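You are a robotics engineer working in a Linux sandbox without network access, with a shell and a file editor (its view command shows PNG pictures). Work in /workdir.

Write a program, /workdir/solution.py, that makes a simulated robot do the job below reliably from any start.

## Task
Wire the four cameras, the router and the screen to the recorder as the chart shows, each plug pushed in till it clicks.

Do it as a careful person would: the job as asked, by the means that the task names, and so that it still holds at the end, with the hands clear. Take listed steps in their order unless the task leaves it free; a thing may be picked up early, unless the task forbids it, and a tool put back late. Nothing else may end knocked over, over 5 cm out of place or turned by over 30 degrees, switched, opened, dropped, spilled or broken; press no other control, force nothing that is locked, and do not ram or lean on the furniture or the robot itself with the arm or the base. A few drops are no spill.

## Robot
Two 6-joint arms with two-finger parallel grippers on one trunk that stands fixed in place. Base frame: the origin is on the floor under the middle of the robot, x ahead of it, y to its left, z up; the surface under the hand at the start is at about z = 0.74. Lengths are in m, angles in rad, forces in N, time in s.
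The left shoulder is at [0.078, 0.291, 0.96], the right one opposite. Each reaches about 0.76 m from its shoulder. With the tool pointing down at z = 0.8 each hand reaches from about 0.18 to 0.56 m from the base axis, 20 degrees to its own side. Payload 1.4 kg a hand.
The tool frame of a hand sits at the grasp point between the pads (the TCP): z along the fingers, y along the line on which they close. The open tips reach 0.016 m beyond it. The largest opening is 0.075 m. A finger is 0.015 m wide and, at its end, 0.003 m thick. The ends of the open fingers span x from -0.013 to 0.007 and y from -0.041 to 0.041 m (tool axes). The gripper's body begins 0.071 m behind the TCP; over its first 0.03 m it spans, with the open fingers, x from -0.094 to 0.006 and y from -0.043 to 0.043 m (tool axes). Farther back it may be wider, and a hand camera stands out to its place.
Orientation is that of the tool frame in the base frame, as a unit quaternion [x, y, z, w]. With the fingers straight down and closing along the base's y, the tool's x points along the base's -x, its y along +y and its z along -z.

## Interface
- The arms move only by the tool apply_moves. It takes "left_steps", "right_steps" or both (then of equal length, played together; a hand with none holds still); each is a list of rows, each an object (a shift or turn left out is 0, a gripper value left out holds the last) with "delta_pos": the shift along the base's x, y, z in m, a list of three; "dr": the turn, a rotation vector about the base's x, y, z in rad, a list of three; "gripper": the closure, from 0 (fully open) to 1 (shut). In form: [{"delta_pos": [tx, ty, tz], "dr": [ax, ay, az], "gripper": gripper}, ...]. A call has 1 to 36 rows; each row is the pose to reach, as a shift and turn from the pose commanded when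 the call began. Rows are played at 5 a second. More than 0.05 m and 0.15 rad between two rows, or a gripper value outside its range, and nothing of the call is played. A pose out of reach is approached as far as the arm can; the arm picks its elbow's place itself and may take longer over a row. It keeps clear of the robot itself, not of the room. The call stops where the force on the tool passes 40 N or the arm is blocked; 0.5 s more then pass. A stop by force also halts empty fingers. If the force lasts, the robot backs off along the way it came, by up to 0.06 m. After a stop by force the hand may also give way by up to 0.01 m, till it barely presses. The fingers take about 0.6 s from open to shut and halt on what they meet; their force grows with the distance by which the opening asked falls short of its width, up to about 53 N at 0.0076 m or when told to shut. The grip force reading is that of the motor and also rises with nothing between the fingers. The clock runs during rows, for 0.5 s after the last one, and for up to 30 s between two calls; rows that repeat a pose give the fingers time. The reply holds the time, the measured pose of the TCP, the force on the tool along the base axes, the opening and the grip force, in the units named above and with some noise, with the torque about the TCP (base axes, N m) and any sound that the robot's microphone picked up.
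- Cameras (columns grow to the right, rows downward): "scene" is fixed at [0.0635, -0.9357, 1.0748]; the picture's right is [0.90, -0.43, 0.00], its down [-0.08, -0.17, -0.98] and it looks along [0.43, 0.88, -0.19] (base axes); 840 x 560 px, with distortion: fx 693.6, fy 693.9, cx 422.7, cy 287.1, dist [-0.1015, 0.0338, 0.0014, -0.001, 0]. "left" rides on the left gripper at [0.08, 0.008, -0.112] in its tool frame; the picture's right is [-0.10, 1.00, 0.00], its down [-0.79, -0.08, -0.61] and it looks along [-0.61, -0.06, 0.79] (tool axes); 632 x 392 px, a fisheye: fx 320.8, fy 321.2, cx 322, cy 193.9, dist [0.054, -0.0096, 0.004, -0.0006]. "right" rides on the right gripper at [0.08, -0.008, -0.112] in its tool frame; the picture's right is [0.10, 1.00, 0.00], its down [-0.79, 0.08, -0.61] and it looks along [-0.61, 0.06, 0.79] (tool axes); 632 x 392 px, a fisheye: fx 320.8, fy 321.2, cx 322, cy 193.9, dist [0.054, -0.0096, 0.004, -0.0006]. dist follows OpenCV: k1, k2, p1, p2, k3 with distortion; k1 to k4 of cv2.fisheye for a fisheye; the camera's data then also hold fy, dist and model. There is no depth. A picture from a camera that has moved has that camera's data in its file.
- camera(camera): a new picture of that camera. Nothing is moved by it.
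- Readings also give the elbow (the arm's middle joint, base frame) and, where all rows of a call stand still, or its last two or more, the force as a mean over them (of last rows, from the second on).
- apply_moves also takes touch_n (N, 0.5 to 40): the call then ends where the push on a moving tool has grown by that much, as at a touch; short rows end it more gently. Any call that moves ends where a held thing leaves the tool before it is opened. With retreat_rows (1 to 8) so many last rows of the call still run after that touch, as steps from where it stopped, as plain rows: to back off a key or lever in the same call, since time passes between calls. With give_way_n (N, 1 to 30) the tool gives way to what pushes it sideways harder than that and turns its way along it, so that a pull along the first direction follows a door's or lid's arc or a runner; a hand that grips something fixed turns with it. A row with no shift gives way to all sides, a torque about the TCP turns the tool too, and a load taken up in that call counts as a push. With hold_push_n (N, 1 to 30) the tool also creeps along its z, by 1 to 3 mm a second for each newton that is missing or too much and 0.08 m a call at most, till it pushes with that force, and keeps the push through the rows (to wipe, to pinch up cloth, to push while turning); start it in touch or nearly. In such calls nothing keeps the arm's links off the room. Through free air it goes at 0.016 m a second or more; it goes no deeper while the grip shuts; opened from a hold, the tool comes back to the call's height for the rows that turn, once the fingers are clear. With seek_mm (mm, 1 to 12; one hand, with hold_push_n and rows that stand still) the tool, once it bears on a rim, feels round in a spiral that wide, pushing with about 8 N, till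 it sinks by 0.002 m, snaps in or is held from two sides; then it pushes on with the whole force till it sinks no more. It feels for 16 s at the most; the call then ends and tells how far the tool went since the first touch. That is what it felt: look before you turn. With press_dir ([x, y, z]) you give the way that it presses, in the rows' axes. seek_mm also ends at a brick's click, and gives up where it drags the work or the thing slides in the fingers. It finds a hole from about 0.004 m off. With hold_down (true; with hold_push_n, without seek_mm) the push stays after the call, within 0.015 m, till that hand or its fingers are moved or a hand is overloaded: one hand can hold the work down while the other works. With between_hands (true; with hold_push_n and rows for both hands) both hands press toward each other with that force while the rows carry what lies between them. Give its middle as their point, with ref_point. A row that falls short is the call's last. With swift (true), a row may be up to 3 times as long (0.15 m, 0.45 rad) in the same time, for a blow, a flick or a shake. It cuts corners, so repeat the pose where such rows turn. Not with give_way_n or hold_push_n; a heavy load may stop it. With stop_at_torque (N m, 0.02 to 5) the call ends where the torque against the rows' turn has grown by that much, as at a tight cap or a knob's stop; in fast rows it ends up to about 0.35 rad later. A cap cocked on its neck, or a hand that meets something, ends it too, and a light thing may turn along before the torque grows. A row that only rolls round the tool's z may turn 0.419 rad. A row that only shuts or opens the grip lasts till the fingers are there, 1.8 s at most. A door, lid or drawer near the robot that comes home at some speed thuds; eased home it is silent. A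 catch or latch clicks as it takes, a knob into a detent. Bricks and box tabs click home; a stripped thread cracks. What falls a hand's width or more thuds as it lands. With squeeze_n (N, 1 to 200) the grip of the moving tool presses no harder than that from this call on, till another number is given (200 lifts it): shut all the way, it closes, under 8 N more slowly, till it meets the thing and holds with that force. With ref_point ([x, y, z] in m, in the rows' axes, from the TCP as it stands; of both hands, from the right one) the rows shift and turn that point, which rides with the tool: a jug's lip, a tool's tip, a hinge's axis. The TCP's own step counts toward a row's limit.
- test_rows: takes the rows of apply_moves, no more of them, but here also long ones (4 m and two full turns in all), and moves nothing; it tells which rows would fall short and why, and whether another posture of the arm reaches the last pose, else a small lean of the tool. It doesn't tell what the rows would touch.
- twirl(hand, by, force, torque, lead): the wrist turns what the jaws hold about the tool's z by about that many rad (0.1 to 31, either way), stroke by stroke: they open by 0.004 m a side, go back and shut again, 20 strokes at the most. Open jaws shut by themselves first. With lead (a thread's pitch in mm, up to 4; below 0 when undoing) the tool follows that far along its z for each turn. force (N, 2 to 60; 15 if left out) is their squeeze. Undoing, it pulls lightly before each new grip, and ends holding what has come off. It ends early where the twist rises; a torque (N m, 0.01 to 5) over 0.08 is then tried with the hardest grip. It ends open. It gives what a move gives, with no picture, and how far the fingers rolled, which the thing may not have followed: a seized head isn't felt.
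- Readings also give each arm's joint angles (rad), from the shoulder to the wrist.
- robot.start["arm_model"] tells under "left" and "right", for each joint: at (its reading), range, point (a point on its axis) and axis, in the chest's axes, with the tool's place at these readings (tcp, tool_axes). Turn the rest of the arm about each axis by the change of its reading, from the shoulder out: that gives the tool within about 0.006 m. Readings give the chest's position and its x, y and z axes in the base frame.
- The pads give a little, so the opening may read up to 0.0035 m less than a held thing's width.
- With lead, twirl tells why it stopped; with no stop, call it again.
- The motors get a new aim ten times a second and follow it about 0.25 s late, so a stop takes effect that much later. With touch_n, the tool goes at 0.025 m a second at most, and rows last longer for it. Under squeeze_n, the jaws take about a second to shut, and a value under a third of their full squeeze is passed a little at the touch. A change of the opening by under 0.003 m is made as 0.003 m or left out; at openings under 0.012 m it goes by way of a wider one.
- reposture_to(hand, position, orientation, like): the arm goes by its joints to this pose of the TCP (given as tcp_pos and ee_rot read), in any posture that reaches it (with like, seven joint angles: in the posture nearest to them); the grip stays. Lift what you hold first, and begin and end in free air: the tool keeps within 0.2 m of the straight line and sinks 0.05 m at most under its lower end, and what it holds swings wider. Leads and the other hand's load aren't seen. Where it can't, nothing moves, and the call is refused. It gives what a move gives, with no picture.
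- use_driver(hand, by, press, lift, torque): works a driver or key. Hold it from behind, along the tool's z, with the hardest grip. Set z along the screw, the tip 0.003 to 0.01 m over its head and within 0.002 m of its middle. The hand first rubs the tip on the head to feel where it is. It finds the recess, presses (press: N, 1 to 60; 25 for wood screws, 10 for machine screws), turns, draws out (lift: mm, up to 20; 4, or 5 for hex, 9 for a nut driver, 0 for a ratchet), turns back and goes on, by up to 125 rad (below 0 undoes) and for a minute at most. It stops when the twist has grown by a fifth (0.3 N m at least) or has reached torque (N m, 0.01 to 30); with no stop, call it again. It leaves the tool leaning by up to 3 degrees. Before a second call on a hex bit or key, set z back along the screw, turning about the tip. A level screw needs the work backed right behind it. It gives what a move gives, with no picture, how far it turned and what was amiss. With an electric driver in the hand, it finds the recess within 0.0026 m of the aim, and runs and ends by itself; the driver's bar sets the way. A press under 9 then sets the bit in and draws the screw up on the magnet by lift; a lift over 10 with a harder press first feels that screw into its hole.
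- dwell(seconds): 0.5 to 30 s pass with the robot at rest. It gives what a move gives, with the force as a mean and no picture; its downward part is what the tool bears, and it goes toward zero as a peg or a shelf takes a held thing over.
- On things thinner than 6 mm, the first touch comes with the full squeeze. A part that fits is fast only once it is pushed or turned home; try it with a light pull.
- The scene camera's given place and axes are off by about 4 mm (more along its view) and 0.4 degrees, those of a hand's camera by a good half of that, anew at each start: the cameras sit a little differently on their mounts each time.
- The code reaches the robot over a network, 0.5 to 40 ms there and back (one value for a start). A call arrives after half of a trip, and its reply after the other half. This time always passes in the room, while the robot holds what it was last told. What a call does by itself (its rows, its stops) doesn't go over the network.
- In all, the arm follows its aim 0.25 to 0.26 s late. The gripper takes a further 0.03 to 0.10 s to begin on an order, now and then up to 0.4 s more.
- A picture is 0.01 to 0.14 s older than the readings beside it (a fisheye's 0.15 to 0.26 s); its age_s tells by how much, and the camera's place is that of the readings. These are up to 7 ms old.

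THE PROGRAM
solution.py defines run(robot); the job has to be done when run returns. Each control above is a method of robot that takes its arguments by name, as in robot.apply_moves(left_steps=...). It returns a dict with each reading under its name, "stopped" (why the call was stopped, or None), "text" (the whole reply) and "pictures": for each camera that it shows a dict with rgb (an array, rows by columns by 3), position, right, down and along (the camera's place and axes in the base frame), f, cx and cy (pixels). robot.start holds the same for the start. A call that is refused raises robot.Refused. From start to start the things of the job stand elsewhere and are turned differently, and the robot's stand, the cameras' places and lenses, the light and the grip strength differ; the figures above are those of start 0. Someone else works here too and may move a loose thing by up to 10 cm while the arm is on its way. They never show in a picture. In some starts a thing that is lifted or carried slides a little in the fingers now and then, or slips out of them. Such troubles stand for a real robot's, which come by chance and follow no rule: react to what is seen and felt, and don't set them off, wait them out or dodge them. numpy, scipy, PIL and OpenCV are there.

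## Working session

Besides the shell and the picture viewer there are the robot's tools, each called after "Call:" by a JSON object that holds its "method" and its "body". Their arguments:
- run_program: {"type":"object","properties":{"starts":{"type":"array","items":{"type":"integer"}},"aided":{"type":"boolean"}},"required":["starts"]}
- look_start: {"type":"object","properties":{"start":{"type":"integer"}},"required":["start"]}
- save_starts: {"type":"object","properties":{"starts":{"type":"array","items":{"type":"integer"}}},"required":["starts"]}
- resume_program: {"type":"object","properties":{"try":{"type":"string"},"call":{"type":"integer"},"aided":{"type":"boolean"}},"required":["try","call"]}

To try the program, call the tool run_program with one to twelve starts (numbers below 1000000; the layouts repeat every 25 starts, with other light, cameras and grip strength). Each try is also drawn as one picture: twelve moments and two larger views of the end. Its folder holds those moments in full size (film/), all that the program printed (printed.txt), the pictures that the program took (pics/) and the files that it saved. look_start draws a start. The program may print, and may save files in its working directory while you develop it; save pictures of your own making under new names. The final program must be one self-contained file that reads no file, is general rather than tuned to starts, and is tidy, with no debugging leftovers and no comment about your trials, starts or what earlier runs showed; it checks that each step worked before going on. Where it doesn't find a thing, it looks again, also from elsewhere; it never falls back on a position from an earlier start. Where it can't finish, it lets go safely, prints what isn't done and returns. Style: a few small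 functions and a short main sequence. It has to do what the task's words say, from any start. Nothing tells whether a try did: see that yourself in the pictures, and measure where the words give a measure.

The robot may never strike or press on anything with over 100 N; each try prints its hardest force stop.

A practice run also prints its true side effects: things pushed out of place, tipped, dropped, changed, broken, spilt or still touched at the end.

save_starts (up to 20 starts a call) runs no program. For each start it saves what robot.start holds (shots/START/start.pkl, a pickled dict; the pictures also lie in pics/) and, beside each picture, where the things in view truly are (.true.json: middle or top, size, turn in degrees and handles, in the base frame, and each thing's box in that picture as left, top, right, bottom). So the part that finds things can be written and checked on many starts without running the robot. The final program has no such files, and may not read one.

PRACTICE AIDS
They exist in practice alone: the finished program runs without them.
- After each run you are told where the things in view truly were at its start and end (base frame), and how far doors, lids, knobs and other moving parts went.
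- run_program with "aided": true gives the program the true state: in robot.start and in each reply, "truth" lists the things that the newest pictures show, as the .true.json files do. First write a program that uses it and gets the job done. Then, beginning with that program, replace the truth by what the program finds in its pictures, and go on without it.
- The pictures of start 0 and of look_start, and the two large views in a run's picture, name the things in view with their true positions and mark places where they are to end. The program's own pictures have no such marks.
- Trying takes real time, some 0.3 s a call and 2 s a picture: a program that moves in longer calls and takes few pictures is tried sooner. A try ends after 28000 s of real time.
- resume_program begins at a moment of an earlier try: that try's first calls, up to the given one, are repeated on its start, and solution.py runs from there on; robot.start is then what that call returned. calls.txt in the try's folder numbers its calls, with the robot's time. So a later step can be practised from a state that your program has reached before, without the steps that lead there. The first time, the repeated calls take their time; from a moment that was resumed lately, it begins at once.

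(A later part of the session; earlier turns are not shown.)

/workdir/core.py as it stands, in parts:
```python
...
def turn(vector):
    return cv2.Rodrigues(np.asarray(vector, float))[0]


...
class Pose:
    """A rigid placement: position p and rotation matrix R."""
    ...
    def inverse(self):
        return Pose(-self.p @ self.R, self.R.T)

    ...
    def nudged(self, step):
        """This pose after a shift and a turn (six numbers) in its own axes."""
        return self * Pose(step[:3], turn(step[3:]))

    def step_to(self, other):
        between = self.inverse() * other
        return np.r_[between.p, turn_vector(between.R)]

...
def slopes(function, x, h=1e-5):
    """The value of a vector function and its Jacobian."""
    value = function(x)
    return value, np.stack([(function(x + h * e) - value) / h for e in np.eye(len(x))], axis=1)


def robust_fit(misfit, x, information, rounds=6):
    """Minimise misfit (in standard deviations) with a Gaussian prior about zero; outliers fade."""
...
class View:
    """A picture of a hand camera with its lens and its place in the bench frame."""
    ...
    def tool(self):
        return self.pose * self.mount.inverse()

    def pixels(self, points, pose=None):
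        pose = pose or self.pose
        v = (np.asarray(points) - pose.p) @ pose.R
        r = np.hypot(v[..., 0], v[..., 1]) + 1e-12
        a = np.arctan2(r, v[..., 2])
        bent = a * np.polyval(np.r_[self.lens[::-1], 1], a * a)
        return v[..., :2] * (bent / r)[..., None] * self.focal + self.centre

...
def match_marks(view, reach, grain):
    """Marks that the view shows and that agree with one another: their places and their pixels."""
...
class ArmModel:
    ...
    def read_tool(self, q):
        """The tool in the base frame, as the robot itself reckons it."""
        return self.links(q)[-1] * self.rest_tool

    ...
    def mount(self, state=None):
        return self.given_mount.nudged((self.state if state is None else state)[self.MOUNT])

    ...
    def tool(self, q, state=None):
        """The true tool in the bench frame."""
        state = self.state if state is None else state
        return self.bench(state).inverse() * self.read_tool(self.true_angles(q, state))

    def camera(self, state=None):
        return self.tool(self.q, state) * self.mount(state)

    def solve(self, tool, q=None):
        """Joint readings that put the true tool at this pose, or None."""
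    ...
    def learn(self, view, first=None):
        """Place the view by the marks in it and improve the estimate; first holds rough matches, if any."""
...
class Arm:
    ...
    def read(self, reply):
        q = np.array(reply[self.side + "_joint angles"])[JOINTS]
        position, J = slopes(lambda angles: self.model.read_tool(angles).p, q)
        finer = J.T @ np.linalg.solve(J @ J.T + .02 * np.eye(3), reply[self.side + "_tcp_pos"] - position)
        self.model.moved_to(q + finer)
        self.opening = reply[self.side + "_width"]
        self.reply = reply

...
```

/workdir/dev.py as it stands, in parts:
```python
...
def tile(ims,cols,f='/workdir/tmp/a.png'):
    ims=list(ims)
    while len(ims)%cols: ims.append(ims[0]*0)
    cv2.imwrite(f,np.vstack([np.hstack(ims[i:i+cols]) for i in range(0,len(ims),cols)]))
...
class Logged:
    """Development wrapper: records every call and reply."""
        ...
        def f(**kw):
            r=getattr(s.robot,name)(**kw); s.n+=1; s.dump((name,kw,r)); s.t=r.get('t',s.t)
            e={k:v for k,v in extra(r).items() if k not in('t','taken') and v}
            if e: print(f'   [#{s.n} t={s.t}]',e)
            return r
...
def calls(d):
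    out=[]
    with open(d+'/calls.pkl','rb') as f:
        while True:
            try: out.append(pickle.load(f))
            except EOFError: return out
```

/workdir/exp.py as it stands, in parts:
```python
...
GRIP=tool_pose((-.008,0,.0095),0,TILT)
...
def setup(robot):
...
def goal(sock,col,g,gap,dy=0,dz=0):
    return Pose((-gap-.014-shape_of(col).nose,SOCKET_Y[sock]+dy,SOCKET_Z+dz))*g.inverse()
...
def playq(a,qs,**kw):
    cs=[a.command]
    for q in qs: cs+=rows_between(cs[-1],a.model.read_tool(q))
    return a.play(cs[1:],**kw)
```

View /workdir/tmp/a.png

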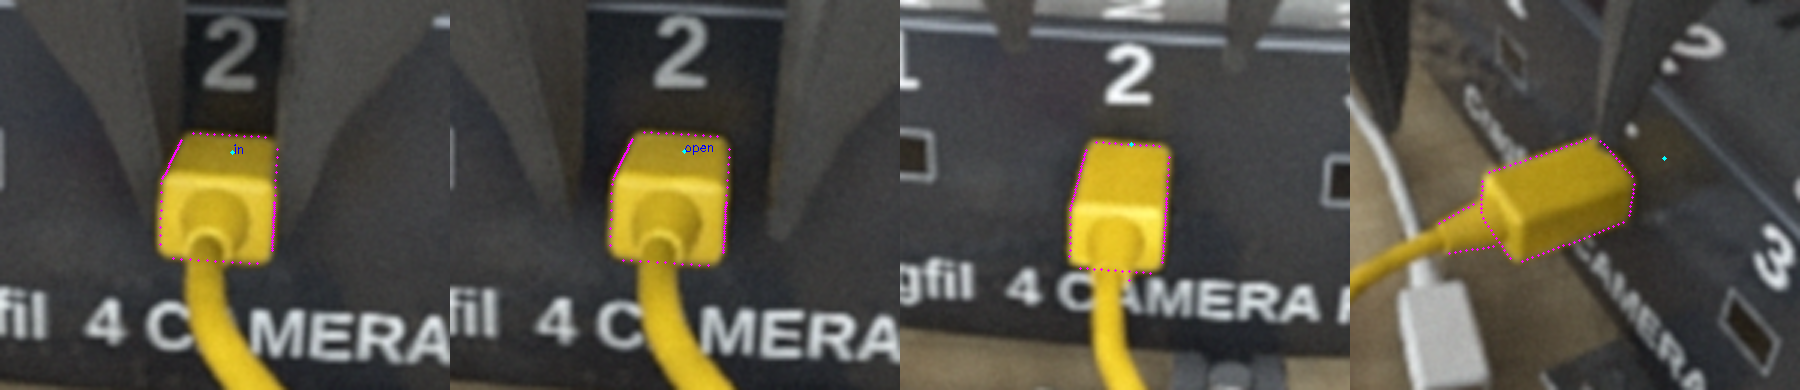

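```bash
cd /workdir && cat > t5.py <<'E'
from exp import *
S=pickle.load(open('runs/007_start9/s1.pkl','rb')); a=S['arms']['right']; m=a.model
cs=calls('runs/010_start9'); cmd=a.command
def ik(P,q):
    for _ in range(10):
        e,J=slopes(lambda x:P.step_to(m.read_tool(x)),q); q=q-np.linalg.solve(J,e)
    return q
qp=None;qcp=None
for n,kw,r in cs[1:]:
    if n!='apply_moves': continue
    row=kw['right_steps'][-1]; cmd=Pose(cmd.p+row['delta_pos'],turn(row['dr'])@cmd.R)
    a.read(r); q=m.q; qc=ik(cmd,q)
    if qp is not None: print(len(kw['right_steps']),'dqc',(qc-qcp)*1000,'dq',(q-qp)*1000,'lag',(qc-q)*1000,r.get('heard',''))
    qp=q;qcp=qc
    if r.get('heard'): print(r['text'])
print(q)
E
python3 t5.py | head -90
```

```text
10 dqc [ -33.9   91.8 -138.6   55.8  -28.   -34.4] dq [ -22.8   55.  -115.2   48.6  -14.2  -24.9] lag [ -2.2  12.2 -11.3  -0.4  -2.8  -3. ] 
5 dqc [-15.4 -21.   -6.6 -93.2  45.3   3.9] dq [ -2.2  -0.9  -1.  -19.6   7.    2. ] lag [-15.4  -8.  -16.9 -74.   35.5  -1. ] 
6 dqc [ 47.1 -68.2 142.2  35.9 -18.2  31.9] dq [ 27.9 -54.5 113.4 -29.3  10.1  25. ] lag [  3.8 -21.7  11.9  -8.9   7.2   5.9] 
9 dqc [ -31.9   91.6 -136.1   56.5  -28.2  -37.2] dq [ -23.    62.5 -123.6   54.9  -10.1  -22.9] lag [ -5.1   7.4  -0.6  -7.3 -10.9  -8.4] 
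5 dqc [-12.6 -16.3 -17.2 -86.1  53.3   9.4] dq [ -2.9  -0.1  -1.  -15.1   3.1  -0.1] lag [-14.7  -8.7 -16.9 -78.2  39.3   1.1] 
6 dqc [ 44.3 -72.5 153.   28.  -27.   27.9] dq [ 23.  -61.1 127.6 -41.6   5.1  16.9] lag [  6.6 -20.1   8.5  -8.6   7.3  12.1] 
10 dqc [ -31.9   90.9 -135.9   56.3  -26.6  -36.5] dq [ -21.8   57.7 -110.8   45.   -13.8  -15. ] lag [ -3.5  13.1 -16.6   2.7  -5.5  -9.4] 
5 dqc [-14.1 -22.   -1.4 -96.3  48.1  10.4] dq [ -4.8  -1.    0.2 -23.6   3.7   1. ] lag [-12.8  -8.  -18.2 -70.   38.9   0. ] 
6 dqc [ 45.1 -65.7 138.3  36.1 -20.3  27.1] dq [ 26.6 -57.6 121.  -34.1   8.9  21.1] lag [  5.7 -16.   -0.8   0.3   9.6   5.9] 
10 dqc [ -31.    91.9 -136.2   55.7  -28.1  -36.5] dq [ -19.9   65.3 -130.2   59.8   -8.9  -21.1] lag [-5.4 10.6 -6.8 -3.8 -9.6 -9.4] 
5 dqc [-12.2 -19.6 -11.1 -89.6  52.1  10.5] dq [ -3.4  -0.4  -1.1 -17.8   5.1   0.1] lag [-14.3  -8.6 -16.8 -75.6  37.5   1. ] 
6 dqc [ 43.7 -70.3 147.6  30.5 -25.7  25.3] dq [ 21.7 -57.8 121.  -36.5   3.7  16. ] lag [  7.7 -21.    9.8  -8.5   8.   10.3] 
9 dqc [ -31.3   92.9 -137.4   56.1  -25.4  -36.4] dq [ -19.5   60.7 -121.2   51.7  -13.8  -17.1] lag [-4.1 11.2 -6.3 -4.1 -3.6 -8.9] 
5 dqc [-13.6 -20.2 -11.6 -89.4  46.3   9.9] dq [ -2.6  -1.   -0.8 -16.4   4.6   3.1] lag [-15.1  -8.  -17.2 -77.1  38.1  -2.1] 
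6 dqc [ 45.6 -70.4 148.9  31.2 -17.6  26.9] dq [ 25.5 -56.3 120.4 -35.2  10.   19. ] lag [  5.  -22.1  11.4 -10.8  10.5   5.8] 
10 dqc [ -31.9   91.8 -136.8   57.   -28.4  -38.2] dq [ -22.6   57.2 -113.4   44.   -11.8  -28. ] lag [ -4.4  12.5 -12.1   2.3  -6.1  -4.3] 
5 dqc [-13.3 -21.6  -5.9 -95.6  48.6   5.3] dq [ -3.9  -0.3  -2.4 -16.2   2.    2. ] lag [-13.8  -8.8 -15.6 -77.1  40.5  -1.1] 
6 dqc [ 49.3 -69.9 127.8  56.  -17.8  36.6] dq [ 30.2 -57.6 101.1 -15.3  14.   27.9] lag [  5.4 -21.2  11.   -5.8   8.8   7.6] 
9 dqc [ -31.3   92.8 -137.5   55.3  -28.7  -37.6] dq [ -23.5   56.7 -111.1   49.9  -18.   -23.9] lag [ -2.5  14.9 -15.4  -0.4  -2.   -6.2] 
5 dqc [-15.3 -23.8  -2.5 -93.   45.    7.1] dq [ -5.   -0.9  -0.2 -18.9   4.1   3. ] lag [-12.8  -8.  -17.7 -74.6  38.9  -2. ] 
6 dqc [ 45.6 -71.1 144.1  34.4 -15.9  29.4] dq [ 27.  -59.1 119.3 -33.   12.4  22.8] lag [  5.8 -20.1   7.1  -7.1  10.6   4.6] 
10 dqc [ -31.6   93.1 -137.7   56.3  -29.3  -37.3] dq [ -21.2   58.6 -115.6   43.7   -9.6  -25.9] lag [ -4.6  14.5 -15.    5.5  -9.1  -6.9] 
5 dqc [-13.1 -23.4  -2.8 -98.5  51.7   7.9] dq [ -2.9   0.7  -3.1 -14.3   2.2   1. ] lag [-14.9  -9.6 -14.7 -78.6  40.4   0. ] 
6 dqc [ 37.2 -77.8 155.4  33.4 -31.1  23.5] dq [ 16.2 -68.5 135.7 -42.1   4.   20. ] lag [  6.1 -18.9   5.   -3.1   5.3   3.5] 
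9 dqc [ -31.    93.2 -137.5   57.2  -23.8  -36.7] dq [ -20.6   62.6 -121.8   51.3  -11.1  -23. ] lag [ -4.3  11.6 -10.8   2.7  -7.5 -10.2] 
5 dqc [-13.3 -20.6  -7.2 -96.3  49.7  11.2] dq [ -5.3   1.    0.1 -21.3   5.    3. ] lag [-12.3 -10.  -18.1 -72.3  37.2  -2. ] 
6 dqc [ 43.1 -74.5 148.1  37.4 -25.   24.2] dq [ 26.8 -65.2 125.2 -31.8   6.8  14. ] lag [  4.1 -19.2   4.8  -3.1   5.4   8.2] 
10 dqc [ -31.6   93.7 -137.4   55.7  -25.4  -37.1] dq [ -22.9   63.8 -124.2   54.4  -12.   -21.9] lag [-4.6 10.7 -8.4 -1.9 -7.9 -7. ] 
5 dqc [-12.8 -19.7  -9.6 -91.9  50.    8. ] dq [ -4.3   0.6  -1.  -22.4   4.4   2.8] lag [-13.1  -9.6 -17.  -71.3  37.7  -1.8] 
6 dqc [ 52.2 -68.5 127.8  53.3 -16.9  35.9] dq [ 33.7 -57.6 104.3 -14.2   9.6  25.1] lag [  5.4 -20.5   6.5  -3.9  11.1   9. ] 
10 dqc [ -32.1   94.9 -137.6   53.4  -28.9  -36.6] dq [ -25.    62.6 -120.2   51.9  -16.7  -21.1] lag [ -1.8  11.8 -10.9  -2.4  -1.1  -6.6] 
5 dqc [-15.9 -20.7  -7.  -91.4  43.9   7.6] dq [ -2.5  -0.3  -5.4 -10.3   7.1   1. ] lag [-15.2  -8.7 -12.5 -83.4  35.6   0. ] 
6 dqc [ 42.5 -72.9 158.   20.7 -18.6  22.6] dq [ 20.8 -61.5 140.1 -57.3   4.5  14. ] lag [  6.5 -20.1   5.5  -5.4  12.6   8.6] 
10 dqc [ -31.2   93.6 -135.8   55.4  -27.2  -34.5] dq [ -18.6   61.3 -115.7   43.7   -6.5  -19.1] lag [ -6.1  12.2 -14.6   6.4  -8.2  -6.8] 
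5 dqc [-11.4 -21.3  -3.5 -99.7  50.5   7.8] dq [ -5.   -0.3  -4.4 -20.4  11.8  -2. ] lag [-12.6  -8.8 -13.7 -72.9  30.5   3. ] 
6 dqc [ 45.8 -72.5 131.8  55.  -25.9  29.9] dq [ 26.7 -61.1 110.7 -13.2  -0.1  21.2] lag [  6.5 -20.1   7.4  -4.7   4.7  11.8] 
10 dqc [ -31.2   93.9 -137.2   53.1  -23.   -35. ] dq [ -20.9   62.9 -122.7   48.1  -15.9  -17.1] lag [-3.8 10.9 -7.2  0.3 -2.4 -6.1] 
5 dqc [-14.  -19.9 -10.7 -93.7  45.1   7.1] dq [ -2.4   0.1  -2.5 -11.4   4.1   3. ] lag [-15.3  -9.  -15.4 -81.9  38.5  -2. ] 
6 dqc [ 44.8 -74.  148.1  37.9 -18.1  28.3] dq [ 25.7 -64.8 127.2 -35.6  12.2  22.9] lag [  3.8 -18.2   5.5  -8.4   8.3   3.3] 
10 dqc [ -31.8   93.8 -137.8   57.   -27.   -36.4] dq [ -24.2   65.6 -127.5   51.7  -11.9  -24. ] lag [-3.8 10.1 -4.8 -3.1 -6.8 -9.2] 
5 dqc [-13.9 -19.  -13.1 -90.3  49.1  10.2] dq [ -2.8  -1.3   0.2 -12.1   1.6   1.1] lag [-14.8  -7.7 -18.1 -81.4  40.8  -0.1] 
6 dqc [ 45.6 -75.3 150.8  34.3 -22.   26.7] dq [ 25.3 -66.4 133.4 -47.4  12.2  20. ] lag [  5.5 -16.6  -0.7   0.2   6.5   6.7] 
10 dqc [ -31.7   94.4 -138.2   56.   -27.2  -36. ] dq [ -23.7   64.7 -123.4   51.8  -16.1  -25. ] lag [ -2.5  13.1 -15.5   4.5  -4.5  -4.4] 
5 dqc [-15.1 -22.1  -2.5 -98.   46.9   5.4] dq [ -5.3   1.   -2.6 -20.2   9.1   1.9] lag [-12.3 -10.  -15.4 -73.4  33.3  -0.9] 
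2 dqc [-24.9  36.1 -82.9   7.3  -1.6 -14.6] dq [-10.1  24.1 -61.   56.  -12.3 -11.9] lag [ -27.1    2.   -37.3 -122.    43.9   -3.5] 
2 dqc [ -7.   -3.6  -7.1 -37.7  16.3   0.4] dq [-0.6  1.7 -2.5  1.7  0.2 -0. ] lag [ -33.5   -3.2  -41.8 -161.5   60.    -3.1] 
2 dqc [ -7.   -3.6  -7.1 -37.7  16.3   0.4] dq [-0.8  0.1 -1.2  0.6  0.7  1. ] lag [ -39.7   -6.9  -47.7 -199.8   75.6   -3.6] 
2 dqc [ -7.   -3.6  -7.1 -37.7  16.3   0.4] dq [-1.1  1.4 -1.5 -2.5 -0.7 -3. ] lag [ -45.6  -12.   -53.3 -235.1   92.5   -0.2] 
2 dqc [ -7.   -3.6  -7.1 -37.7  16.3   0.4] dq [-0.9 -0.1 -0.  -2.   1.   0. ] lag [ -51.7  -15.4  -60.4 -270.8  107.8    0.2] 
2 dqc [ -7.   -3.6  -7.1 -37.7  16.3   0.4] dq [-0.8  1.4 -0.8 -5.4  4.2 -0. ] lag [ -57.9  -20.4  -66.7 -303.2  119.8    0.6] 
2 dqc [-10.5  -5.4 -10.6 -56.6  24.4   0.6] dq [-1.6  0.9 -1.  -4.5  1.9  2. ] lag [ -66.8  -26.7  -76.3 -355.3  142.4   -0.7] 
2 dqc [-10.5  -5.4 -10.6 -56.6  24.4   0.6] dq [-1.   0.4 -0.5 -1.9  0.8 -2. ] lag [ -76.3  -32.5  -86.5 -410.1  165.9    1.9] 
2 dqc [-10.5  -5.4 -10.6 -56.6  24.4   0.6] dq [ -3.7   3.   -0.3 -17.6   4.1   2.1] lag [ -83.2  -40.9  -96.8 -449.1  186.2    0.5] snap
t: 128.4
left_tcp_pos: [0.3536, 0.2901, 0.9347]
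left_ee_rot: [0.013, 0.985, 0.011, 0.169]
left_ft_force: [-3.2, 1.0, -2.2]
left_wrist_torque: [0.03, -0.09, 0.05]
left_width: 0.0749
left_grasp_force: 0.1
left_joint angles: [0.051, -0.047, 0.0, 2.049, 0.801, 1.606, 0.017]
left_elbow: [0.0682, 0.3, 1.224]
right_tcp_pos: [0.537, -0.0211, 0.797]
right_ee_rot: [0.056, 0.94, 0.023, 0.335]
right_ft_force: [-15.1, 4.8, -5.2]
right_wrist_torque: [-0.23, 0.42, -0.03]
right_width: 0.0151
right_grasp_force: 56.5
right_joint angles: [0.592, 0.873, 0.0, 1.412, 0.257, 1.927, 0.599]
right_elbow: [0.244, -0.1759, 1.1301]
right joints allow a turn about the tool's z of: [1.396, -2.618]
chest position: [-0.0002, 0.0001, 0.9599]
chest axes: [[1.0, 0.0, 0.0002], [0.0, 1.0, 0.0], [-0.0002, 0.0, 1.0]]
heard: snap
4 dqc [  52.6   26.9   53.1  283.1 -121.9   -3.2] dq [ 4.5  1.2  3.3  3.2 -8.8 -9.1] lag [ -35.1  -15.1  -47.  -169.2   73.1    6.4] 
3 dqc [ 35.   17.9  35.4 188.7 -81.3  -2.1] dq [ 3.  -1.6  0.5  9.6 -5.2 -4. ] lag [ -3.1   4.4 -12.   10.   -2.9   8.3] 
2 dqc [ 10.5   5.4  10.6  56.6 -24.4  -0.6] dq [ 5.8 -0.3  1.2  1.4 -3.7 -1. ] lag [  1.7  10.   -2.6  65.2 -23.6   8.7] 
2 dqc [  7.    3.6   7.1  37.7 -16.3  -0.4] dq [ 0.3  0.4 -1.3  3.4 -3.1 -2. ] lag [  8.3  13.3   5.8  99.5 -36.8  10.3] 
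2 dqc [-17.5  -9.  -17.7 -94.4  40.6   1.1] dq [-6.1  1.6 -1.4 -3.5  6.7  3.1] lag [ -3.1   2.7 -10.5   8.6  -2.8   8.2] 
3 dqc [ 0.  0.  0. -0.  0.  0.] dq [ 0.2 -0.2 -0.3 -0.2 -0.1  0. ] lag [ -3.2   2.9 -10.2   8.8  -2.8   8.2] 
3 dqc [  30.  -145.1   76.    72.7   22.5   17. ] dq [  20.5 -123.3   51.9   74.7    5.1   14. ] lag [  6.3 -19.   13.9   6.8  14.7  11.1] 
10 dqc [ -124.8   317.7  -685.7   710.2  -528.  -1018.1] dq [-114.9  280.6 -653.7  708.3 -507.6 -996.2] lag [ -3.6  18.2 -18.1   8.7  -5.7 -10.9] 
[ 0.5  1.   0.8  1.1  1.4 -0.4]
```

```bash
cd /workdir && ls runs/010_start9/pics | head -5; ls runs/010_start9/pics | wc -l; cat > t6.py <<'E'
from exp import *
import glob,copy
S=pickle.load(open('runs/007_start9/s1.pkl','rb')); a=S['arms']['right']; m=a.model
cs=calls('runs/010_start9'); cmd=a.command
def ik(f,P,q):
    for _ in range(10):
        e,J=slopes(lambda x:P.step_to(f(x)),q); q=q-np.linalg.solve(J,e)
    return q
files=sorted(glob.glob('runs/010_start9/pics/*right.png')); n=sum(c[0]=='camera' for c in cs); files=files[-n:]
st=m.state.copy(); st[m.PLAY]=0
k=0; qp=m.q; out=[]
for n,kw,r in cs[1:]:
    if n=='apply_moves':
        row=kw['right_steps'][-1]; cmd=Pose(cmd.p+row['delta_pos'],turn(row['dr'])@cmd.R)
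        qp=m.q; a.read(r); q=m.q; qc=ik(m.read_tool,cmd,q)
    else:
        p=dict(r['pictures']['right']); p['rgb']=cv2.imread(files[k])[:,:,::-1].copy(); k+=1
        v=View(p,m.camera(),m.mount(),a.opening); m.learn(v)
        pl,px=match_marks(v,(2,2),.25)
        s,cov=robust_fit(lambda s:(v.pixels(pl,v.pose.nudged(s))-px).ravel()/.15,np.zeros(6),np.eye(6)*1e2)
        C=v.pose.nudged(s); T=C*m.mount(st).inverse()
        qt=ik(lambda x:m.tool(x,st),T,q)
        out.append(np.r_[(q-qp),qc-q,qt-q,T.p-m.tool(q,st).p])
out=np.array(out)*1000
for i in list(range(0,45,3))+list(range(1,45,3))+list(range(2,45,3))+list(range(45,len(out))):
    o=out[i]; print(i,'dq',o[:6].round().astype(int),'lag',o[6:12].round().astype(int),'true-read',o[12:18],'tcp',o[18:])
E
python3 t6.py
```

```text
033_right.json
033_right.png
036_right.json
036_right.png
038_right.json
126
0 dq [ 5 -8 15 -1 23  4] lag [  9 -25  12  -8  11   7] true-read [ -1.1   1.6   8.  -11.7   4.2  -5.6] tcp [ 0.2 -1.7 -1.9]
3 dq [ 28 -55 113 -29  10  25] lag [  4 -22  12  -9   7   6] true-read [-1.8  1.8  6.1 -9.4  3.5 -4.5] tcp [ 0.5 -1.7 -1.7]
6 dq [ 23 -61 128 -42   5  17] lag [  7 -20   9  -9   7  12] true-read [-1.3  2.3  3.6 -6.1  3.7 -3.6] tcp [ 0.4 -1.5 -1.5]
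9 dq [ 27 -58 121 -34   9  21] lag [  6 -16  -1   0  10   6] true-read [-1.6  2.7  2.3 -4.5  3.6 -5.3] tcp [ 0.5 -1.6 -1.5]
12 dq [ 22 -58 121 -37   4  16] lag [  8 -21  10  -9   8  10] true-read [-1.6  1.5  5.4 -7.   3.5 -4.9] tcp [ 0.2 -1.8 -1.6]
15 dq [ 26 -56 120 -35  10  19] lag [  5 -22  11 -11  11   6] true-read [-1.8  2.8  4.7 -7.6  3.4 -3.9] tcp [ 0.4 -1.8 -2. ]
18 dq [ 30 -58 101 -15  14  28] lag [  5 -21  11  -6   9   8] true-read [-1.6  1.4  6.9 -9.1  4.  -4.1] tcp [ 0.2 -1.9 -1.8]
21 dq [ 27 -59 119 -33  12  23] lag [  6 -20   7  -7  11   5] true-read [-1.7  1.7  5.9 -8.3  3.8 -4.5] tcp [ 0.3 -1.9 -1.7]
24 dq [ 16 -68 136 -42   4  20] lag [  6 -19   5  -3   5   3] true-read [-2.2  2.1  5.1 -8.   2.3 -6. ] tcp [ 0.4 -1.8 -1.7]
27 dq [ 27 -65 125 -32   7  14] lag [  4 -19   5  -3   5   8] true-read [-2.   1.7  5.3 -7.2  2.7 -4.6] tcp [ 0.3 -1.8 -1.7]
30 dq [ 34 -58 104 -14  10  25] lag [  5 -20   6  -4  11   9] true-read [ -1.1   0.6   8.1 -10.4   4.6  -5.2] tcp [ 0.1 -1.8 -1.6]
33 dq [ 21 -62 140 -57   4  14] lag [  6 -20   5  -5  13   9] true-read [-2.   1.3  3.1 -5.2  2.9 -4.7] tcp [ 0.6 -1.6 -1. ]
36 dq [ 27 -61 111 -13   0  21] lag [  7 -20   7  -5   5  12] true-read [-2.2  1.   6.3 -8.2  3.2 -5. ] tcp [ 0.3 -2.  -1.5]
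39 dq [ 26 -65 127 -36  12  23] lag [  4 -18   5  -8   8   3] true-read [-1.7  1.1  6.8 -9.5  3.2 -5.4] tcp [ 0.3 -1.8 -1.6]
42 dq [ 25 -66 133 -47  12  20] lag [  6 -17  -1   0   7   7] true-read [-1.9  1.6  5.2 -6.8  2.3 -5.7] tcp [ 0.2 -1.8 -1.6]
1 dq [ -23   55 -115   49  -14  -25] lag [ -2  12 -11   0  -3  -3] true-read [ 3.8 -1.8  7.4 -7.2  3.1 -2.3] tcp [-1.4  0.8 -0.6]
4 dq [ -23   62 -124   55  -10  -23] lag [ -5   7  -1  -7 -11  -8] true-read [ 3.6 -2.3  8.  -7.3  2.6 -1.8] tcp [-1.4  0.7 -0.5]
7 dq [ -22   58 -111   45  -14  -15] lag [ -4  13 -17   3  -6  -9] true-read [ 3.6 -1.8  7.9 -7.9  4.3 -3.8] tcp [-1.2  0.4 -0.7]
10 dq [ -20   65 -130   60   -9  -21] lag [ -5  11  -7  -4 -10  -9] true-read [ 3.4 -1.3  6.7 -7.1  3.1 -1.6] tcp [-1.1  0.7 -0.7]
13 dq [ -19   61 -121   52  -14  -17] lag [-4 11 -6 -4 -4 -9] true-read [ 3.5 -2.1  8.5 -9.4  3.2 -2.5] tcp [-1.2  0.7 -0.6]
16 dq [ -23   57 -113   44  -12  -28] lag [ -4  12 -12   2  -6  -4] true-read [  4.   -2.8  10.1 -10.8   4.   -1.9] tcp [-1.4  0.7 -0.6]
19 dq [ -23   57 -111   50  -18  -24] lag [ -2  15 -15   0  -2  -6] true-read [ 3.4 -2.4  8.7 -7.5  3.7 -2.3] tcp [-1.5  0.4 -0.7]
22 dq [ -21   59 -116   44  -10  -26] lag [ -5  14 -15   6  -9  -7] true-read [ 3.4 -1.5  7.6 -7.9  3.5 -3.5] tcp [-1.2  0.5 -0.8]
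25 dq [ -21   63 -122   51  -11  -23] lag [ -4  12 -11   3  -7 -10] true-read [ 3.6 -1.5  7.1 -7.7  3.1 -3.1] tcp [-1.2  0.8 -0.6]
28 dq [ -23   64 -124   54  -12  -22] lag [-5 11 -8 -2 -8 -7] true-read [ 3.7 -1.7  9.  -9.9  4.2 -3.6] tcp [-1.2  0.5 -0.9]
31 dq [ -25   63 -120   52  -17  -21] lag [ -2  12 -11  -2  -1  -7] true-read [ 3.6 -2.5  9.1 -8.8  4.  -2.8] tcp [-1.3  0.5 -0.6]
34 dq [ -19   61 -116   44   -6  -19] lag [ -6  12 -15   6  -8  -7] true-read [ 3.4 -2.7  8.6 -7.8  3.4 -2.8] tcp [-1.4  0.5 -0.4]
37 dq [ -21   63 -123   48  -16  -17] lag [-4 11 -7  0 -2 -6] true-read [ 4.  -1.7  8.5 -8.   4.4 -1.4] tcp [-1.5  0.6 -0.8]
40 dq [ -24   66 -128   52  -12  -24] lag [-4 10 -5 -3 -7 -9] true-read [ 3.4 -1.8  6.7 -6.6  2.8 -2.9] tcp [-1.2  0.7 -0.4]
43 dq [ -24   65 -123   52  -16  -25] lag [ -2  13 -16   4  -5  -4] true-read [ 3.6 -2.   7.6 -6.9  3.8 -2.8] tcp [-1.3  0.5 -0.6]
2 dq [ -2  -1  -1 -20   7   2] lag [-15  -8 -17 -74  35  -1] true-read [ 5.  -1.1  8.5 -5.7  0.7 -4.3] tcp [-2.6  1.2 -1.6]
5 dq [ -3   0  -1 -15   3   0] lag [-15  -9 -17 -78  39   1] true-read [ 5.  -2.5  9.8 -7.   1.2 -4.8] tcp [-2.5  1.1 -1.1]
8 dq [ -5  -1   0 -24   4   1] lag [-13  -8 -18 -70  39   0] true-read [  6.3  -1.7  11.1 -10.7   2.6  -5.9] tcp [-2.5  1.5 -1.5]
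11 dq [ -3   0  -1 -18   5   0] lag [-14  -9 -17 -76  37   1] true-read [ 5.3 -1.3  9.2 -7.   1.5 -5.4] tcp [-2.5  1.2 -1.5]
14 dq [ -3  -1  -1 -16   5   3] lag [-15  -8 -17 -77  38  -2] true-read [ 4.7 -1.4 10.  -8.   1.1 -5.7] tcp [-2.4  0.9 -1.7]
17 dq [ -4   0  -2 -16   2   2] lag [-14  -9 -16 -77  41  -1] true-read [ 5.7 -1.5  9.2 -6.5  2.  -4.5] tcp [-2.7  1.2 -1.4]
20 dq [ -5  -1   0 -19   4   3] lag [-13  -8 -18 -75  39  -2] true-read [ 4.9 -1.3  8.4 -5.7  0.7 -4.8] tcp [-2.5  1.1 -1.4]
23 dq [ -3   1  -3 -14   2   1] lag [-15 -10 -15 -79  40   0] true-read [ 5.7 -2.  11.3 -9.9  3.3 -5.6] tcp [-2.5  1.1 -1.5]
26 dq [ -5   1   0 -21   5   3] lag [-12 -10 -18 -72  37  -2] true-read [ 4.9 -1.4  9.3 -7.6  1.5 -5.9] tcp [-2.3  1.  -1.4]
29 dq [ -4   1  -1 -22   4   3] lag [-13 -10 -17 -71  38  -2] true-read [ 4.6 -0.4  7.4 -4.7 -0.6 -5.1] tcp [-2.5  1.1 -1.7]
32 dq [ -2   0  -5 -10   7   1] lag [-15  -9 -12 -83  36   0] true-read [ 5.4 -2.1  9.5 -6.1  0.3 -3.3] tcp [-2.7  1.4 -1.3]
35 dq [ -5   0  -4 -20  12  -2] lag [-13  -9 -14 -73  31   3] true-read [  5.1  -1.9  10.9 -10.    2.3  -4.3] tcp [-2.3  1.1 -1.4]
38 dq [ -2   0  -2 -11   4   3] lag [-15  -9 -15 -82  39  -2] true-read [ 5.1 -2.   9.2 -6.   1.6 -4.7] tcp [-2.5  1.  -1.3]
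41 dq [ -3  -1   0 -12   2   1] lag [-15  -8 -18 -81  41   0] true-read [ 5.2 -1.3  8.4 -5.9  1.2 -4.9] tcp [-2.5  1.2 -1.4]
44 dq [ -5   1  -3 -20   9   2] lag [-12 -10 -15 -73  33  -1] true-read [  5.   -1.7  11.5 -10.4   1.9  -5.7] tcp [-2.4  0.9 -1.7]
45 dq [-10  24 -61  56 -12 -12] lag [ -27    2  -37 -122   44   -3] true-read [ 6.2 -2.   9.8 -3.8 -0.9 -6.2] tcp [-3.5  1.6 -1.7]
46 dq [-1  2 -3  2  0  0] lag [ -34   -3  -42 -161   60   -3] true-read [ 6.8 -3.5 11.9 -5.  -1.1 -7.2] tcp [-3.9  1.7 -1.5]
47 dq [-1  0 -1  1  1  1] lag [ -40   -7  -48 -200   76   -4] true-read [ 7.6 -3.3 12.  -4.4 -2.  -8.2] tcp [-4.3  2.  -1.8]
48 dq [-1  1 -1 -3 -1 -3] lag [ -46  -12  -53 -235   93    0] true-read [ 8.  -4.4 12.8 -2.1 -3.2 -9. ] tcp [-5.   2.  -1.7]
49 dq [-1  0  0 -2  1  0] lag [ -52  -15  -60 -271  108    0] true-read [  8.8  -4.1  12.3   0.2  -4.3 -10.2] tcp [-5.7  2.3 -2. ]
50 dq [-1  1 -1 -5  4  0] lag [ -58  -20  -67 -303  120    1] true-read [  9.5  -4.5  15.3  -3.2  -5.2 -10.6] tcp [-6.1  2.6 -2.5]
51 dq [-2  1 -1 -4  2  2] lag [ -67  -27  -76 -355  142   -1] true-read [ 10.7  -4.   15.   -0.7  -6.1 -12.6] tcp [-6.9  3.  -2.9]
52 dq [-1  0  0 -2  1 -2] lag [ -76  -33  -86 -410  166    2] true-read [ 11.8  -4.7  16.1   0.1  -6.7 -11.8] tcp [-7.6  3.4 -3. ]
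53 dq [ -4   3   0 -18   4   2] lag [ -83  -41  -97 -449  186    0] true-read [ 14.1  -3.7  16.1   3.9  -5.9 -14.5] tcp [-9.   3.8 -3.9]
54 dq [ 4  1  3  3 -9 -9] lag [ -35  -15  -47 -169   73    6] true-read [ 7.3 -3.3 11.1 -2.7 -1.  -7.5] tcp [-4.2  1.8 -1.6]
55 dq [ 3 -2  0 10 -5 -4] lag [ -3   4 -12  10  -3   8] true-read [ 3.8 -0.9  7.6 -8.2  3.  -3.8] tcp [-1.4  0.9 -1.1]
56 dq [ 3 -2  0 10 -5 -4] lag [ -3   4 -12  10  -3   8] true-read [ 3.8 -0.9  7.6 -8.2  2.9 -3.8] tcp [-1.4  0.8 -1.1]
57 dq [ 6  0  1  1 -4 -1] lag [  2  10  -3  65 -24   9] true-read [-1.9 -0.6  6.4 -9.5  6.6 -2.8] tcp [ 1.1 -2.  -0.5]
58 dq [ 0  0 -1  3 -3 -2] lag [  8  13   6  99 -37  10] true-read [ -2.4  -0.5   6.1 -10.9   9.2  -0.8] tcp [ 1.7 -2.3 -0.3]
59 dq [-6  2 -1 -3  7  3] lag [ -3   3 -11   9  -3   8] true-read [ 3.9 -2.4  8.5 -8.6  3.  -3.8] tcp [-1.3  0.9 -0.5]
60 dq [0 0 0 0 0 0] lag [ -3   3 -10   9  -3   8] true-read [ 3.5 -1.7  6.5 -6.2  2.5 -2.2] tcp [-1.2  0.9 -0.5]
61 dq [  20 -123   52   75    5   14] lag [  6 -19  14   7  15  11] true-read [-1.2  1.6  1.6 -1.2  2.  -1. ] tcp [ 0.1 -1.1 -1.1]
62 dq [-115  281 -654  708 -508 -996] lag [ -4  18 -18   9  -6 -11] true-read [  6.2 -18.1  30.8 -19.9  14.3   3. ] tcp [-1.3  0.4  1.1]
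```

```bash
cd /workdir && cat runs/007_start9/out.txt | cut -c1-330 | tail -32; cat > solution.py <<'E'
import sys; sys.path.insert(0,'/workdir')
from exp import *
K=np.array([80,80,80,10,10,10.])
def run(robot):
    sys.stdout=open('out.txt','w',buffering=1); robot=Logged(robot)
    S=setup(robot); a=S['arms']['right']; col='yellow'; m=a.model
    g=GRIP.inverse(); N=g*Pose((.027,0,0)); rng=np.random.default_rng(0)
    for name,gaps in dict(slow=np.arange(22,-1,-2.2),mid=[18,12,6,0],two=[12,0],one=[0],ease=[12,4,1,0],kick=[12,6,6,6,0]).items():
        L=[];E=[]
        for k in range(8):
            d=rng.normal(0,.001,2)
            qb=m.solve(goal('2',col,g,.045,*d),m.q); playq(a,[qb]*2); d=rng.normal(0,.001,2)
            qs=[m.solve(goal('2',col,g,.02+x/1000,*d),m.q) for x in gaps]
            playq(a,qs+qs[-1:]); L.append(qs[-1]-m.q); E.append((a.tool*N).p-(m.tool(qs[-1])*N).p)
        L=np.array(L)*1000;E=np.array(E)*1000
        print(name,L.mean(0),L.std(0),E.mean(0),(E.std(0)*10))
E
```

```text
err [3.6 1.8 0.2] ypr[-0.1  0.4  0.1] 11
[-125.5  -56.6    6.7] ypr[87.4  0.3 -1.4] 0.7431693989071039
True
err [ 0.6 -0.9  0.4] ypr[-0.   0.2  0.1] 11
[-125.6  -56.6    6.5] ypr[87.3  0.8 -0.9] 0.6768060836501901
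err [-1.8 -1.2 -1.3] [-0.1, -0.4, 1.4]
shut marks 11 found 0.62 inhand [4.6 1.2 1. ] ypr[ 1.4 -0.6 -2.6] | nose [-127.5  -26.3    5.6] ypr[88.9 -0.3 -2.4] w 0.0151
lift marks 11 found 0.66 inhand [3.3 0.9 0.9] ypr[-0.5  0.5 -4. ] | nose [-126.3  -27.5   34.9] ypr[86.6  0.8 -3.6] w 0.0151
front marks 14 found 0.84 inhand [0.7 0.3 2.1] ypr[ 0.3 -1.5 -2.4] | nose [-54.5  21.1  43.9] ypr[ 1.1 -1.6  1.2] w 0.0151
20 marks 11 found 0.86 inhand [2.7 0.6 1.8] ypr[ 0.1 -1.9 -2.4] | nose [-20.6  24.4  43. ] ypr[ 0.  -0.2  0. ] w 0.0151
saved s1 30.1
26
4 marks 11 found 0.90 inhand [1.3 0.4 2.2] ypr[ 0.6 -0.8 -2. ] | nose [ 0.4 42.2 43.8] ypr[0.6 1.2 0.2] w 0.0151
3 lag [ -9.6  -4.3  -8.1 -55.3  24.2  -3.6] moved [-1.6 -1.  -2.2 -0.5  2.8  4.1] K [ 59.6 133.  128.6  12.    6.8  -3.3] [-3.2, -0.8, -0.2] [-2.37, 0.52, -0.32]
6 lag [ -19.4   -9.9  -18.2 -108.8   50.8   -3. ] moved [-3.1 -0.8 -2.5 -2.8  3.2  4.1] K [96.8 53.8 67.7  7.7  9.5 14.8] [-5.4, 0.7, 0.2] [-5.44, 0.65, -0.38]
6 marks 11 found 0.91 inhand [1.3 0.4 2.3] ypr[ 0.6 -0.7 -1.8] | nose [ 0.8 42.2 44. ] ypr[0.5 1.2 0.5] w 0.0151
9 lag [ -29.9  -15.2  -27.8 -164.7   75.7   -4.3] moved [-3.9 -0.7 -3.2 -2.8  5.2  5.9] K [ 72.8  65.9  87.4  10.5   8.4 -16.6] [-8.8, -1.0, 0.7] [-10.67, -1.83, -0.74]
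12 lag [ -40.1  -20.5  -37.6 -218.   101.    -3.9] moved [-4.9 -0.8 -3.9 -5.3  6.9  6.1] K [82.6 94.9 97.8 11.3  9.9 -3.1] [-12.5, -0.8, -0.2] [-13.28, -1.74, -0.97]
16 lag [ -54.   -28.3  -49.6 -291.   134.6   -4. ] moved [-5.9 -0.1 -5.7 -6.7  9.3  6.9] K [71.4 63.5 78.7  9.4  8.7 -0.9] [-14.2, -0.7, 0.6] [-15.43, -0.89, -0.33]
16 marks 11 found 0.91 inhand [1.  0.3 2.4] ypr[ 0.7 -0.7 -1.6] | nose [ 0.5 42.3 44.3] ypr[0.6 1.2 0.6] w 0.0151
20 lag [ -67.4  -35.9  -61.7 -364.7  167.8   -5.4] moved [-7.5  0.4 -7.4 -7.4 12.1  9. ] K [86.8 67.4 69.9  8.  10.7 16. ] [-16.3, 2.3, -0.4] [-16.18, 1.17, -0.65]
25 lag [ -84.9  -44.1  -79.3 -455.2  208.9   -8.4] moved [ -8.8  -0.1  -7.  -10.   16.   13. ] K [80.2 50.7 67.9  8.3  9.4 11. ] [-21.9, 0.9, 1.3] [-22.13, 1.39, -0.34]
   [#38 t=42.1] {'stopped': 'stopped in row 3 (right hand): the arm was blocked; the commanded pose is now the measured one', 'stops so far': 1, 'stopped in row 3 (right hand)': 'the arm was blocked; the commanded pose is now the measured one'}
30 lag [ -99.7  -44.4  -96.6 -628.2  292.6   -3.5] moved [-12.7  -8.7  -7.   70.  -22.8   9. ] K [ -4.1  31.   29.7   3.2  -0.3 -85.2] [-6.6, -5.3, 0.3] [-25.5, 1.49, -1.2]
30 marks 11 found 0.88 inhand [0.5 0.5 2.1] ypr[ 0.4 -1.6 -1. ] | nose [-8.8 34.3 41.7] ypr[0.1 3.4 0.9] w 0.0151
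   [#40 t=44.0] {'stopped': 'stopped in row 7 (right hand): the force on the tool passed its limit at 40 N (the readings are from after the stop); the commanded pose is now the measured one', 'stops so far': '2, the hardest at 40 N', 'stopped in row 7 (right hand)': 'the force on the tool passed its limit at 40 N (the readings a
20 lag [ -70.7  -34.1  -68.8 -420.7  146.6   11.7] moved [-4.2 -1.4 -0.3 48.6 33.3 -8. ] K [-3.9  6.7  1.2  0.1 -0.   5.4] [0.7, -0.3, -0.4] [-36.5, -10.01, 8.7]
   [#41 t=45.5] {'stops so far': '2, the hardest at 40 N'}
10 lag [ -31.3  -18.9  -30.5 -199.7   48.3    4.7] moved [-6.2  1.2 -4.  13.6 41.7 -2.9] K [ 84.   65.1 126.5  14.   12.8  30.5] [-14.3, -3.2, 1.9] [-16.4, -5.51, 3.29]
   [#42 t=46.9] {'stops so far': '2, the hardest at 40 N'}
0 lag [ -0.1   0.6   0.  -10.5 -20.8  -0.1] moved [ 0.1 -0.6 -0.  10.5 20.8  0.1] K [   616.3   -234.4 -36666.9     87.6      3.1  -2029.6] [-3.5, -2.2, 1.3] [-3.53, -2.75, 1.23]
0 marks 11 found 0.90 inhand [0.3 0.4 2.1] ypr[ 0.5 -1.6 -1.1] | nose [-0.3 35.7 43.4] ypr[-0.2  0.2 -0.3] w 0.0151
```

Call:
{"method": "resume_program", "body": {"try": "007_start9", "call": 25}}

```text
start 9: the program ran to its end; ended at 153 s after 96 calls; force stops 0; side effects: dc yellow lead b is still touched; picture: runs/011_start9/film.png
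truly, at the start (base frame, m): blue lead middle [0.356, 0.192, 0.743]; blue plug middle [0.304, 0.05, 0.746], turned 167.0 degrees; blue plug middle [0.343, 0.042, 0.746], turned 167.0 degrees; yellow lead middle [0.4, -0.244, 0.743]; yellow plug middle [0.384, -0.093, 0.746], turned 1.0 degrees; yellow plug middle [0.424, -0.097, 0.746], turned -2.0 degrees; green lead middle [0.279, -0.3, 0.743]; green plug middle [0.306, -0.151, 0.746], turned -18.0 degrees; green plug middle [0.344, -0.164, 0.746], turned -18.0 degrees; red lead middle [0.417, 0.163, 0.743]; red plug middle [0.384, 0.016, 0.746], turned 175.0 degrees; red plug middle [0.424, 0.012, 0.746], turned 175.0 degrees; white lead middle [0.503, 0.137, 0.743]; white plug middle [0.472, -0.006, 0.746], turned 166.0 degrees; white plug middle [0.511, -0.015, 0.746], turned 166.0 degrees; black lead middle [0.467, -0.244, 0.743]
truly, at the end (base frame, m): blue lead middle [0.356, 0.192, 0.743]; blue plug middle [0.304, 0.05, 0.746], turned 167.0 degrees; blue plug middle [0.343, 0.042, 0.746], turned 167.0 degrees; yellow lead middle [0.419, -0.14, 0.753]; yellow plug middle [0.381, -0.038, 0.746], turned -20.0 degrees; yellow plug middle [0.501, -0.018, 0.786], turned -90.0 degrees; green lead middle [0.279, -0.3, 0.743]; green plug middle [0.306, -0.151, 0.746], turned -18.0 degrees; green plug middle [0.344, -0.164, 0.746], turned -17.0 degrees; red lead middle [0.417, 0.163, 0.743]; red plug middle [0.384, 0.016, 0.746], turned 175.0 degrees; red plug middle [0.424, 0.012, 0.746], turned 175.0 degrees; white lead middle [0.503, 0.137, 0.743]; white plug middle [0.472, -0.006, 0.746], turned 166.0 degrees; white plug middle [0.511, -0.015, 0.746], turned 166.0 degrees; black lead middle [0.467,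 -0.244, 0.743]
```

```bash
cd /workdir && cat $(ls -d runs/* | tail -1)/out.txt
```

```text
slow [-3.8 11.4 -9.1  0.  -5.2 -7.9] [0.8 1.  1.2 1.6 2.4 1.2] [-1.7  0.3  3.2] [2.8 4.8 3.1]
mid [-3.2  9.4 -7.4 -0.9 -5.9 -8.6] [0.6 1.3 1.6 1.4 0.9 1. ] [-1.4  0.   2.6] [3.2 2.6 7.3]
two [-2.9 12.  -4.8  2.3 -4.7 -7.9] [0.6 1.3 2.4 1.1 0.5 0.4] [0.2 1.3 5.2] [ 7.4  3.7 11.7]
one [-4.1 14.7 -7.6  0.8 -4.2 -7.9] [0.8 2.5 3.6 2.2 0.5 0.7] [-0.8  1.5  5.5] [ 8.2  4.2 14.1]
ease [-3.6  8.4 -8.  -0.2 -6.1 -8.9] [0.7 1.2 2.2 1.4 0.8 0.8] [-1.7  0.   2. ] [5.2 3.4 5. ]
kick [-3.3  7.7 -8.4  0.2 -5.7 -8.6] [0.6 1.4 1.5 1.6 0.6 0.8] [-1.8 -0.2  1.6] [2.9 2.9 4.4]
```

```bash
cd /workdir && ls runs/010_start9/film runs/007_start9/film | head -40; python3 -c "
import cv2
a=cv2.imread('runs/011_start9/film.png'); print(a.shape)"
```

```text
runs/007_start9/film:
00_0s.png
01_8s.png
02_8s.png
03_15s.png
04_22s.png
05_28s.png
06_28s.png
07_34s.png
08_40s.png
09_46s.png
10_46s.png
11_47s.png

runs/010_start9/film:
00_28s.png
01_40s.png
02_46s.png
03_58s.png
04_69s.png
05_81s.png
06_87s.png
07_99s.png
08_111s.png
09_124s.png
10_131s.png
11_140s.png
(1000, 1280, 3)
```

View /workdir/runs/011_start9/film.png

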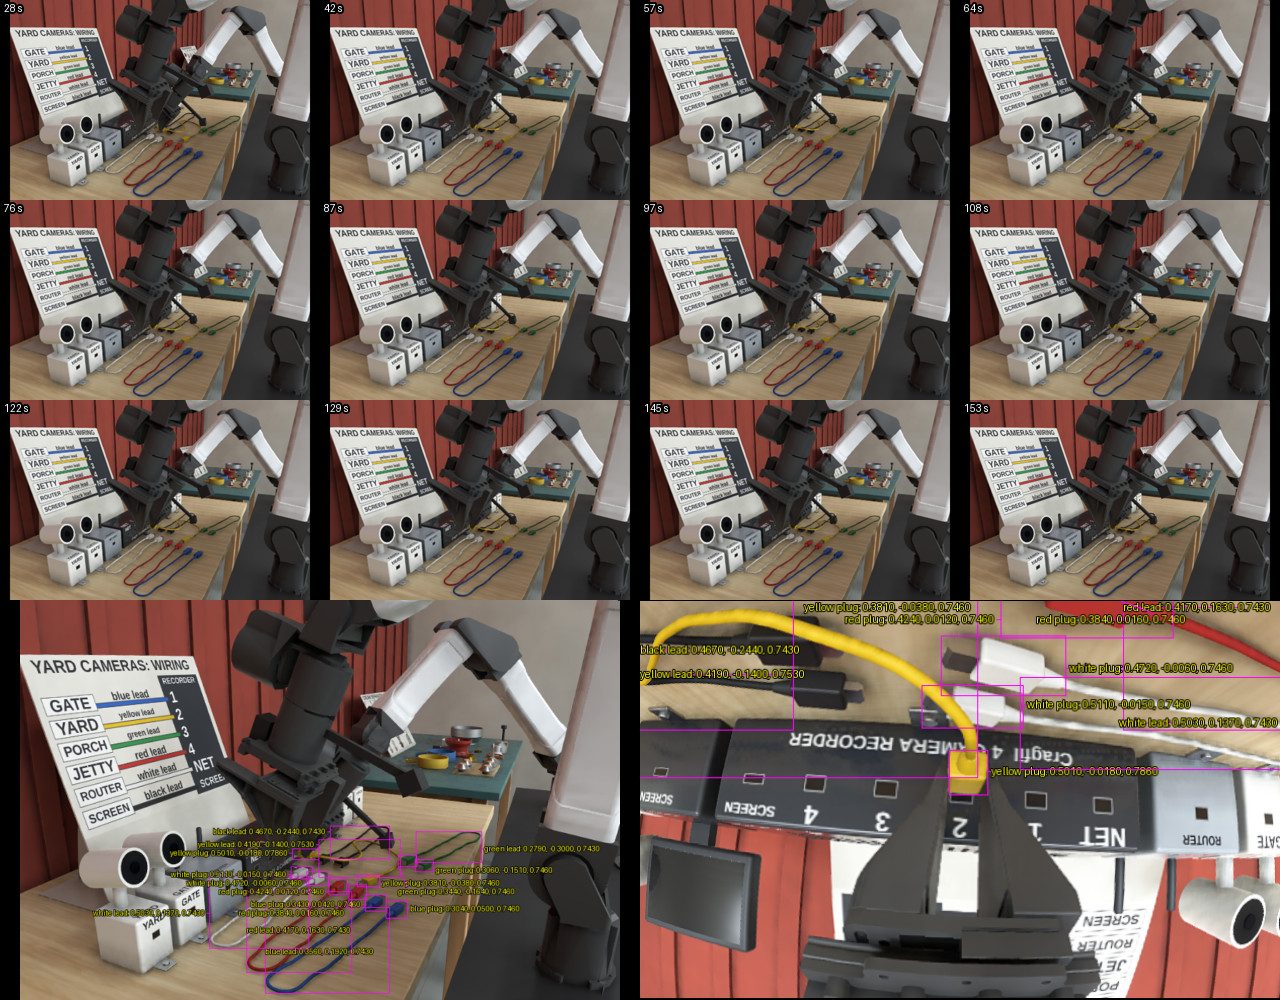

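```bash
cd /workdir && cat > t7.py <<'E'
from dev import *
def proj(p,pts):
    R=np.array([p[k] for k in('right','down','along')]); v=(np.array(pts,float)-p['position'])@R.T
    return cv2.projectPoints(v,np.zeros(3),np.zeros(3),np.array([[p['f'],0,p['cx']],[0,p['fy'],p['cy']],[0,0,1.]]),np.array(p['dist'],float))[0][:,0]
def box(im,f,lo,hi,c):
    C=np.array(list(product(*zip(lo,hi))))
    for i,j in combinations(range(8),2):
        if bin(i^j).count('1')==1:
            cv2.polylines(im,[f(np.linspace(C[i],C[j],8)).round().astype(np.int32)],False,c,1)
ims=[]
for s,side in((0,'right'),(9,'left')):
    st=pickle.load(open(f'shots/{s}/start.pkl','rb')); p=st['pictures']['scene']
    T=Pose(st[side+'_tcp_pos'],Rotation.from_quat(st[side+'_ee_rot']).as_matrix())
    c=proj(p,[T([0,0,-.1])])[0]; o=np.clip((c-(120,130)).astype(int),0,None)
    im=cv2.resize((255*(p['rgb'][o[1]:o[1]+260,o[0]:o[0]+240,::-1]/255.)**.6).astype(np.uint8),None,fx=3.5,fy=3.5,interpolation=cv2.INTER_CUBIC)
    f=lambda x:(proj(p,T(x))-o+.5)*3.5
    box(im,f,(-.094,-.043,-.101),(.006,.043,-.071),(0,255,0))
    sg=1 if side=='left' else -1
    box(im,f,(.065,sg*.008-.018,-.135),(.1,sg*.008+.018,-.1),(0,0,255))
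    ims.append(im)
tile(ims,2)
E
python3 t7.py
```

```text
(no output)
```

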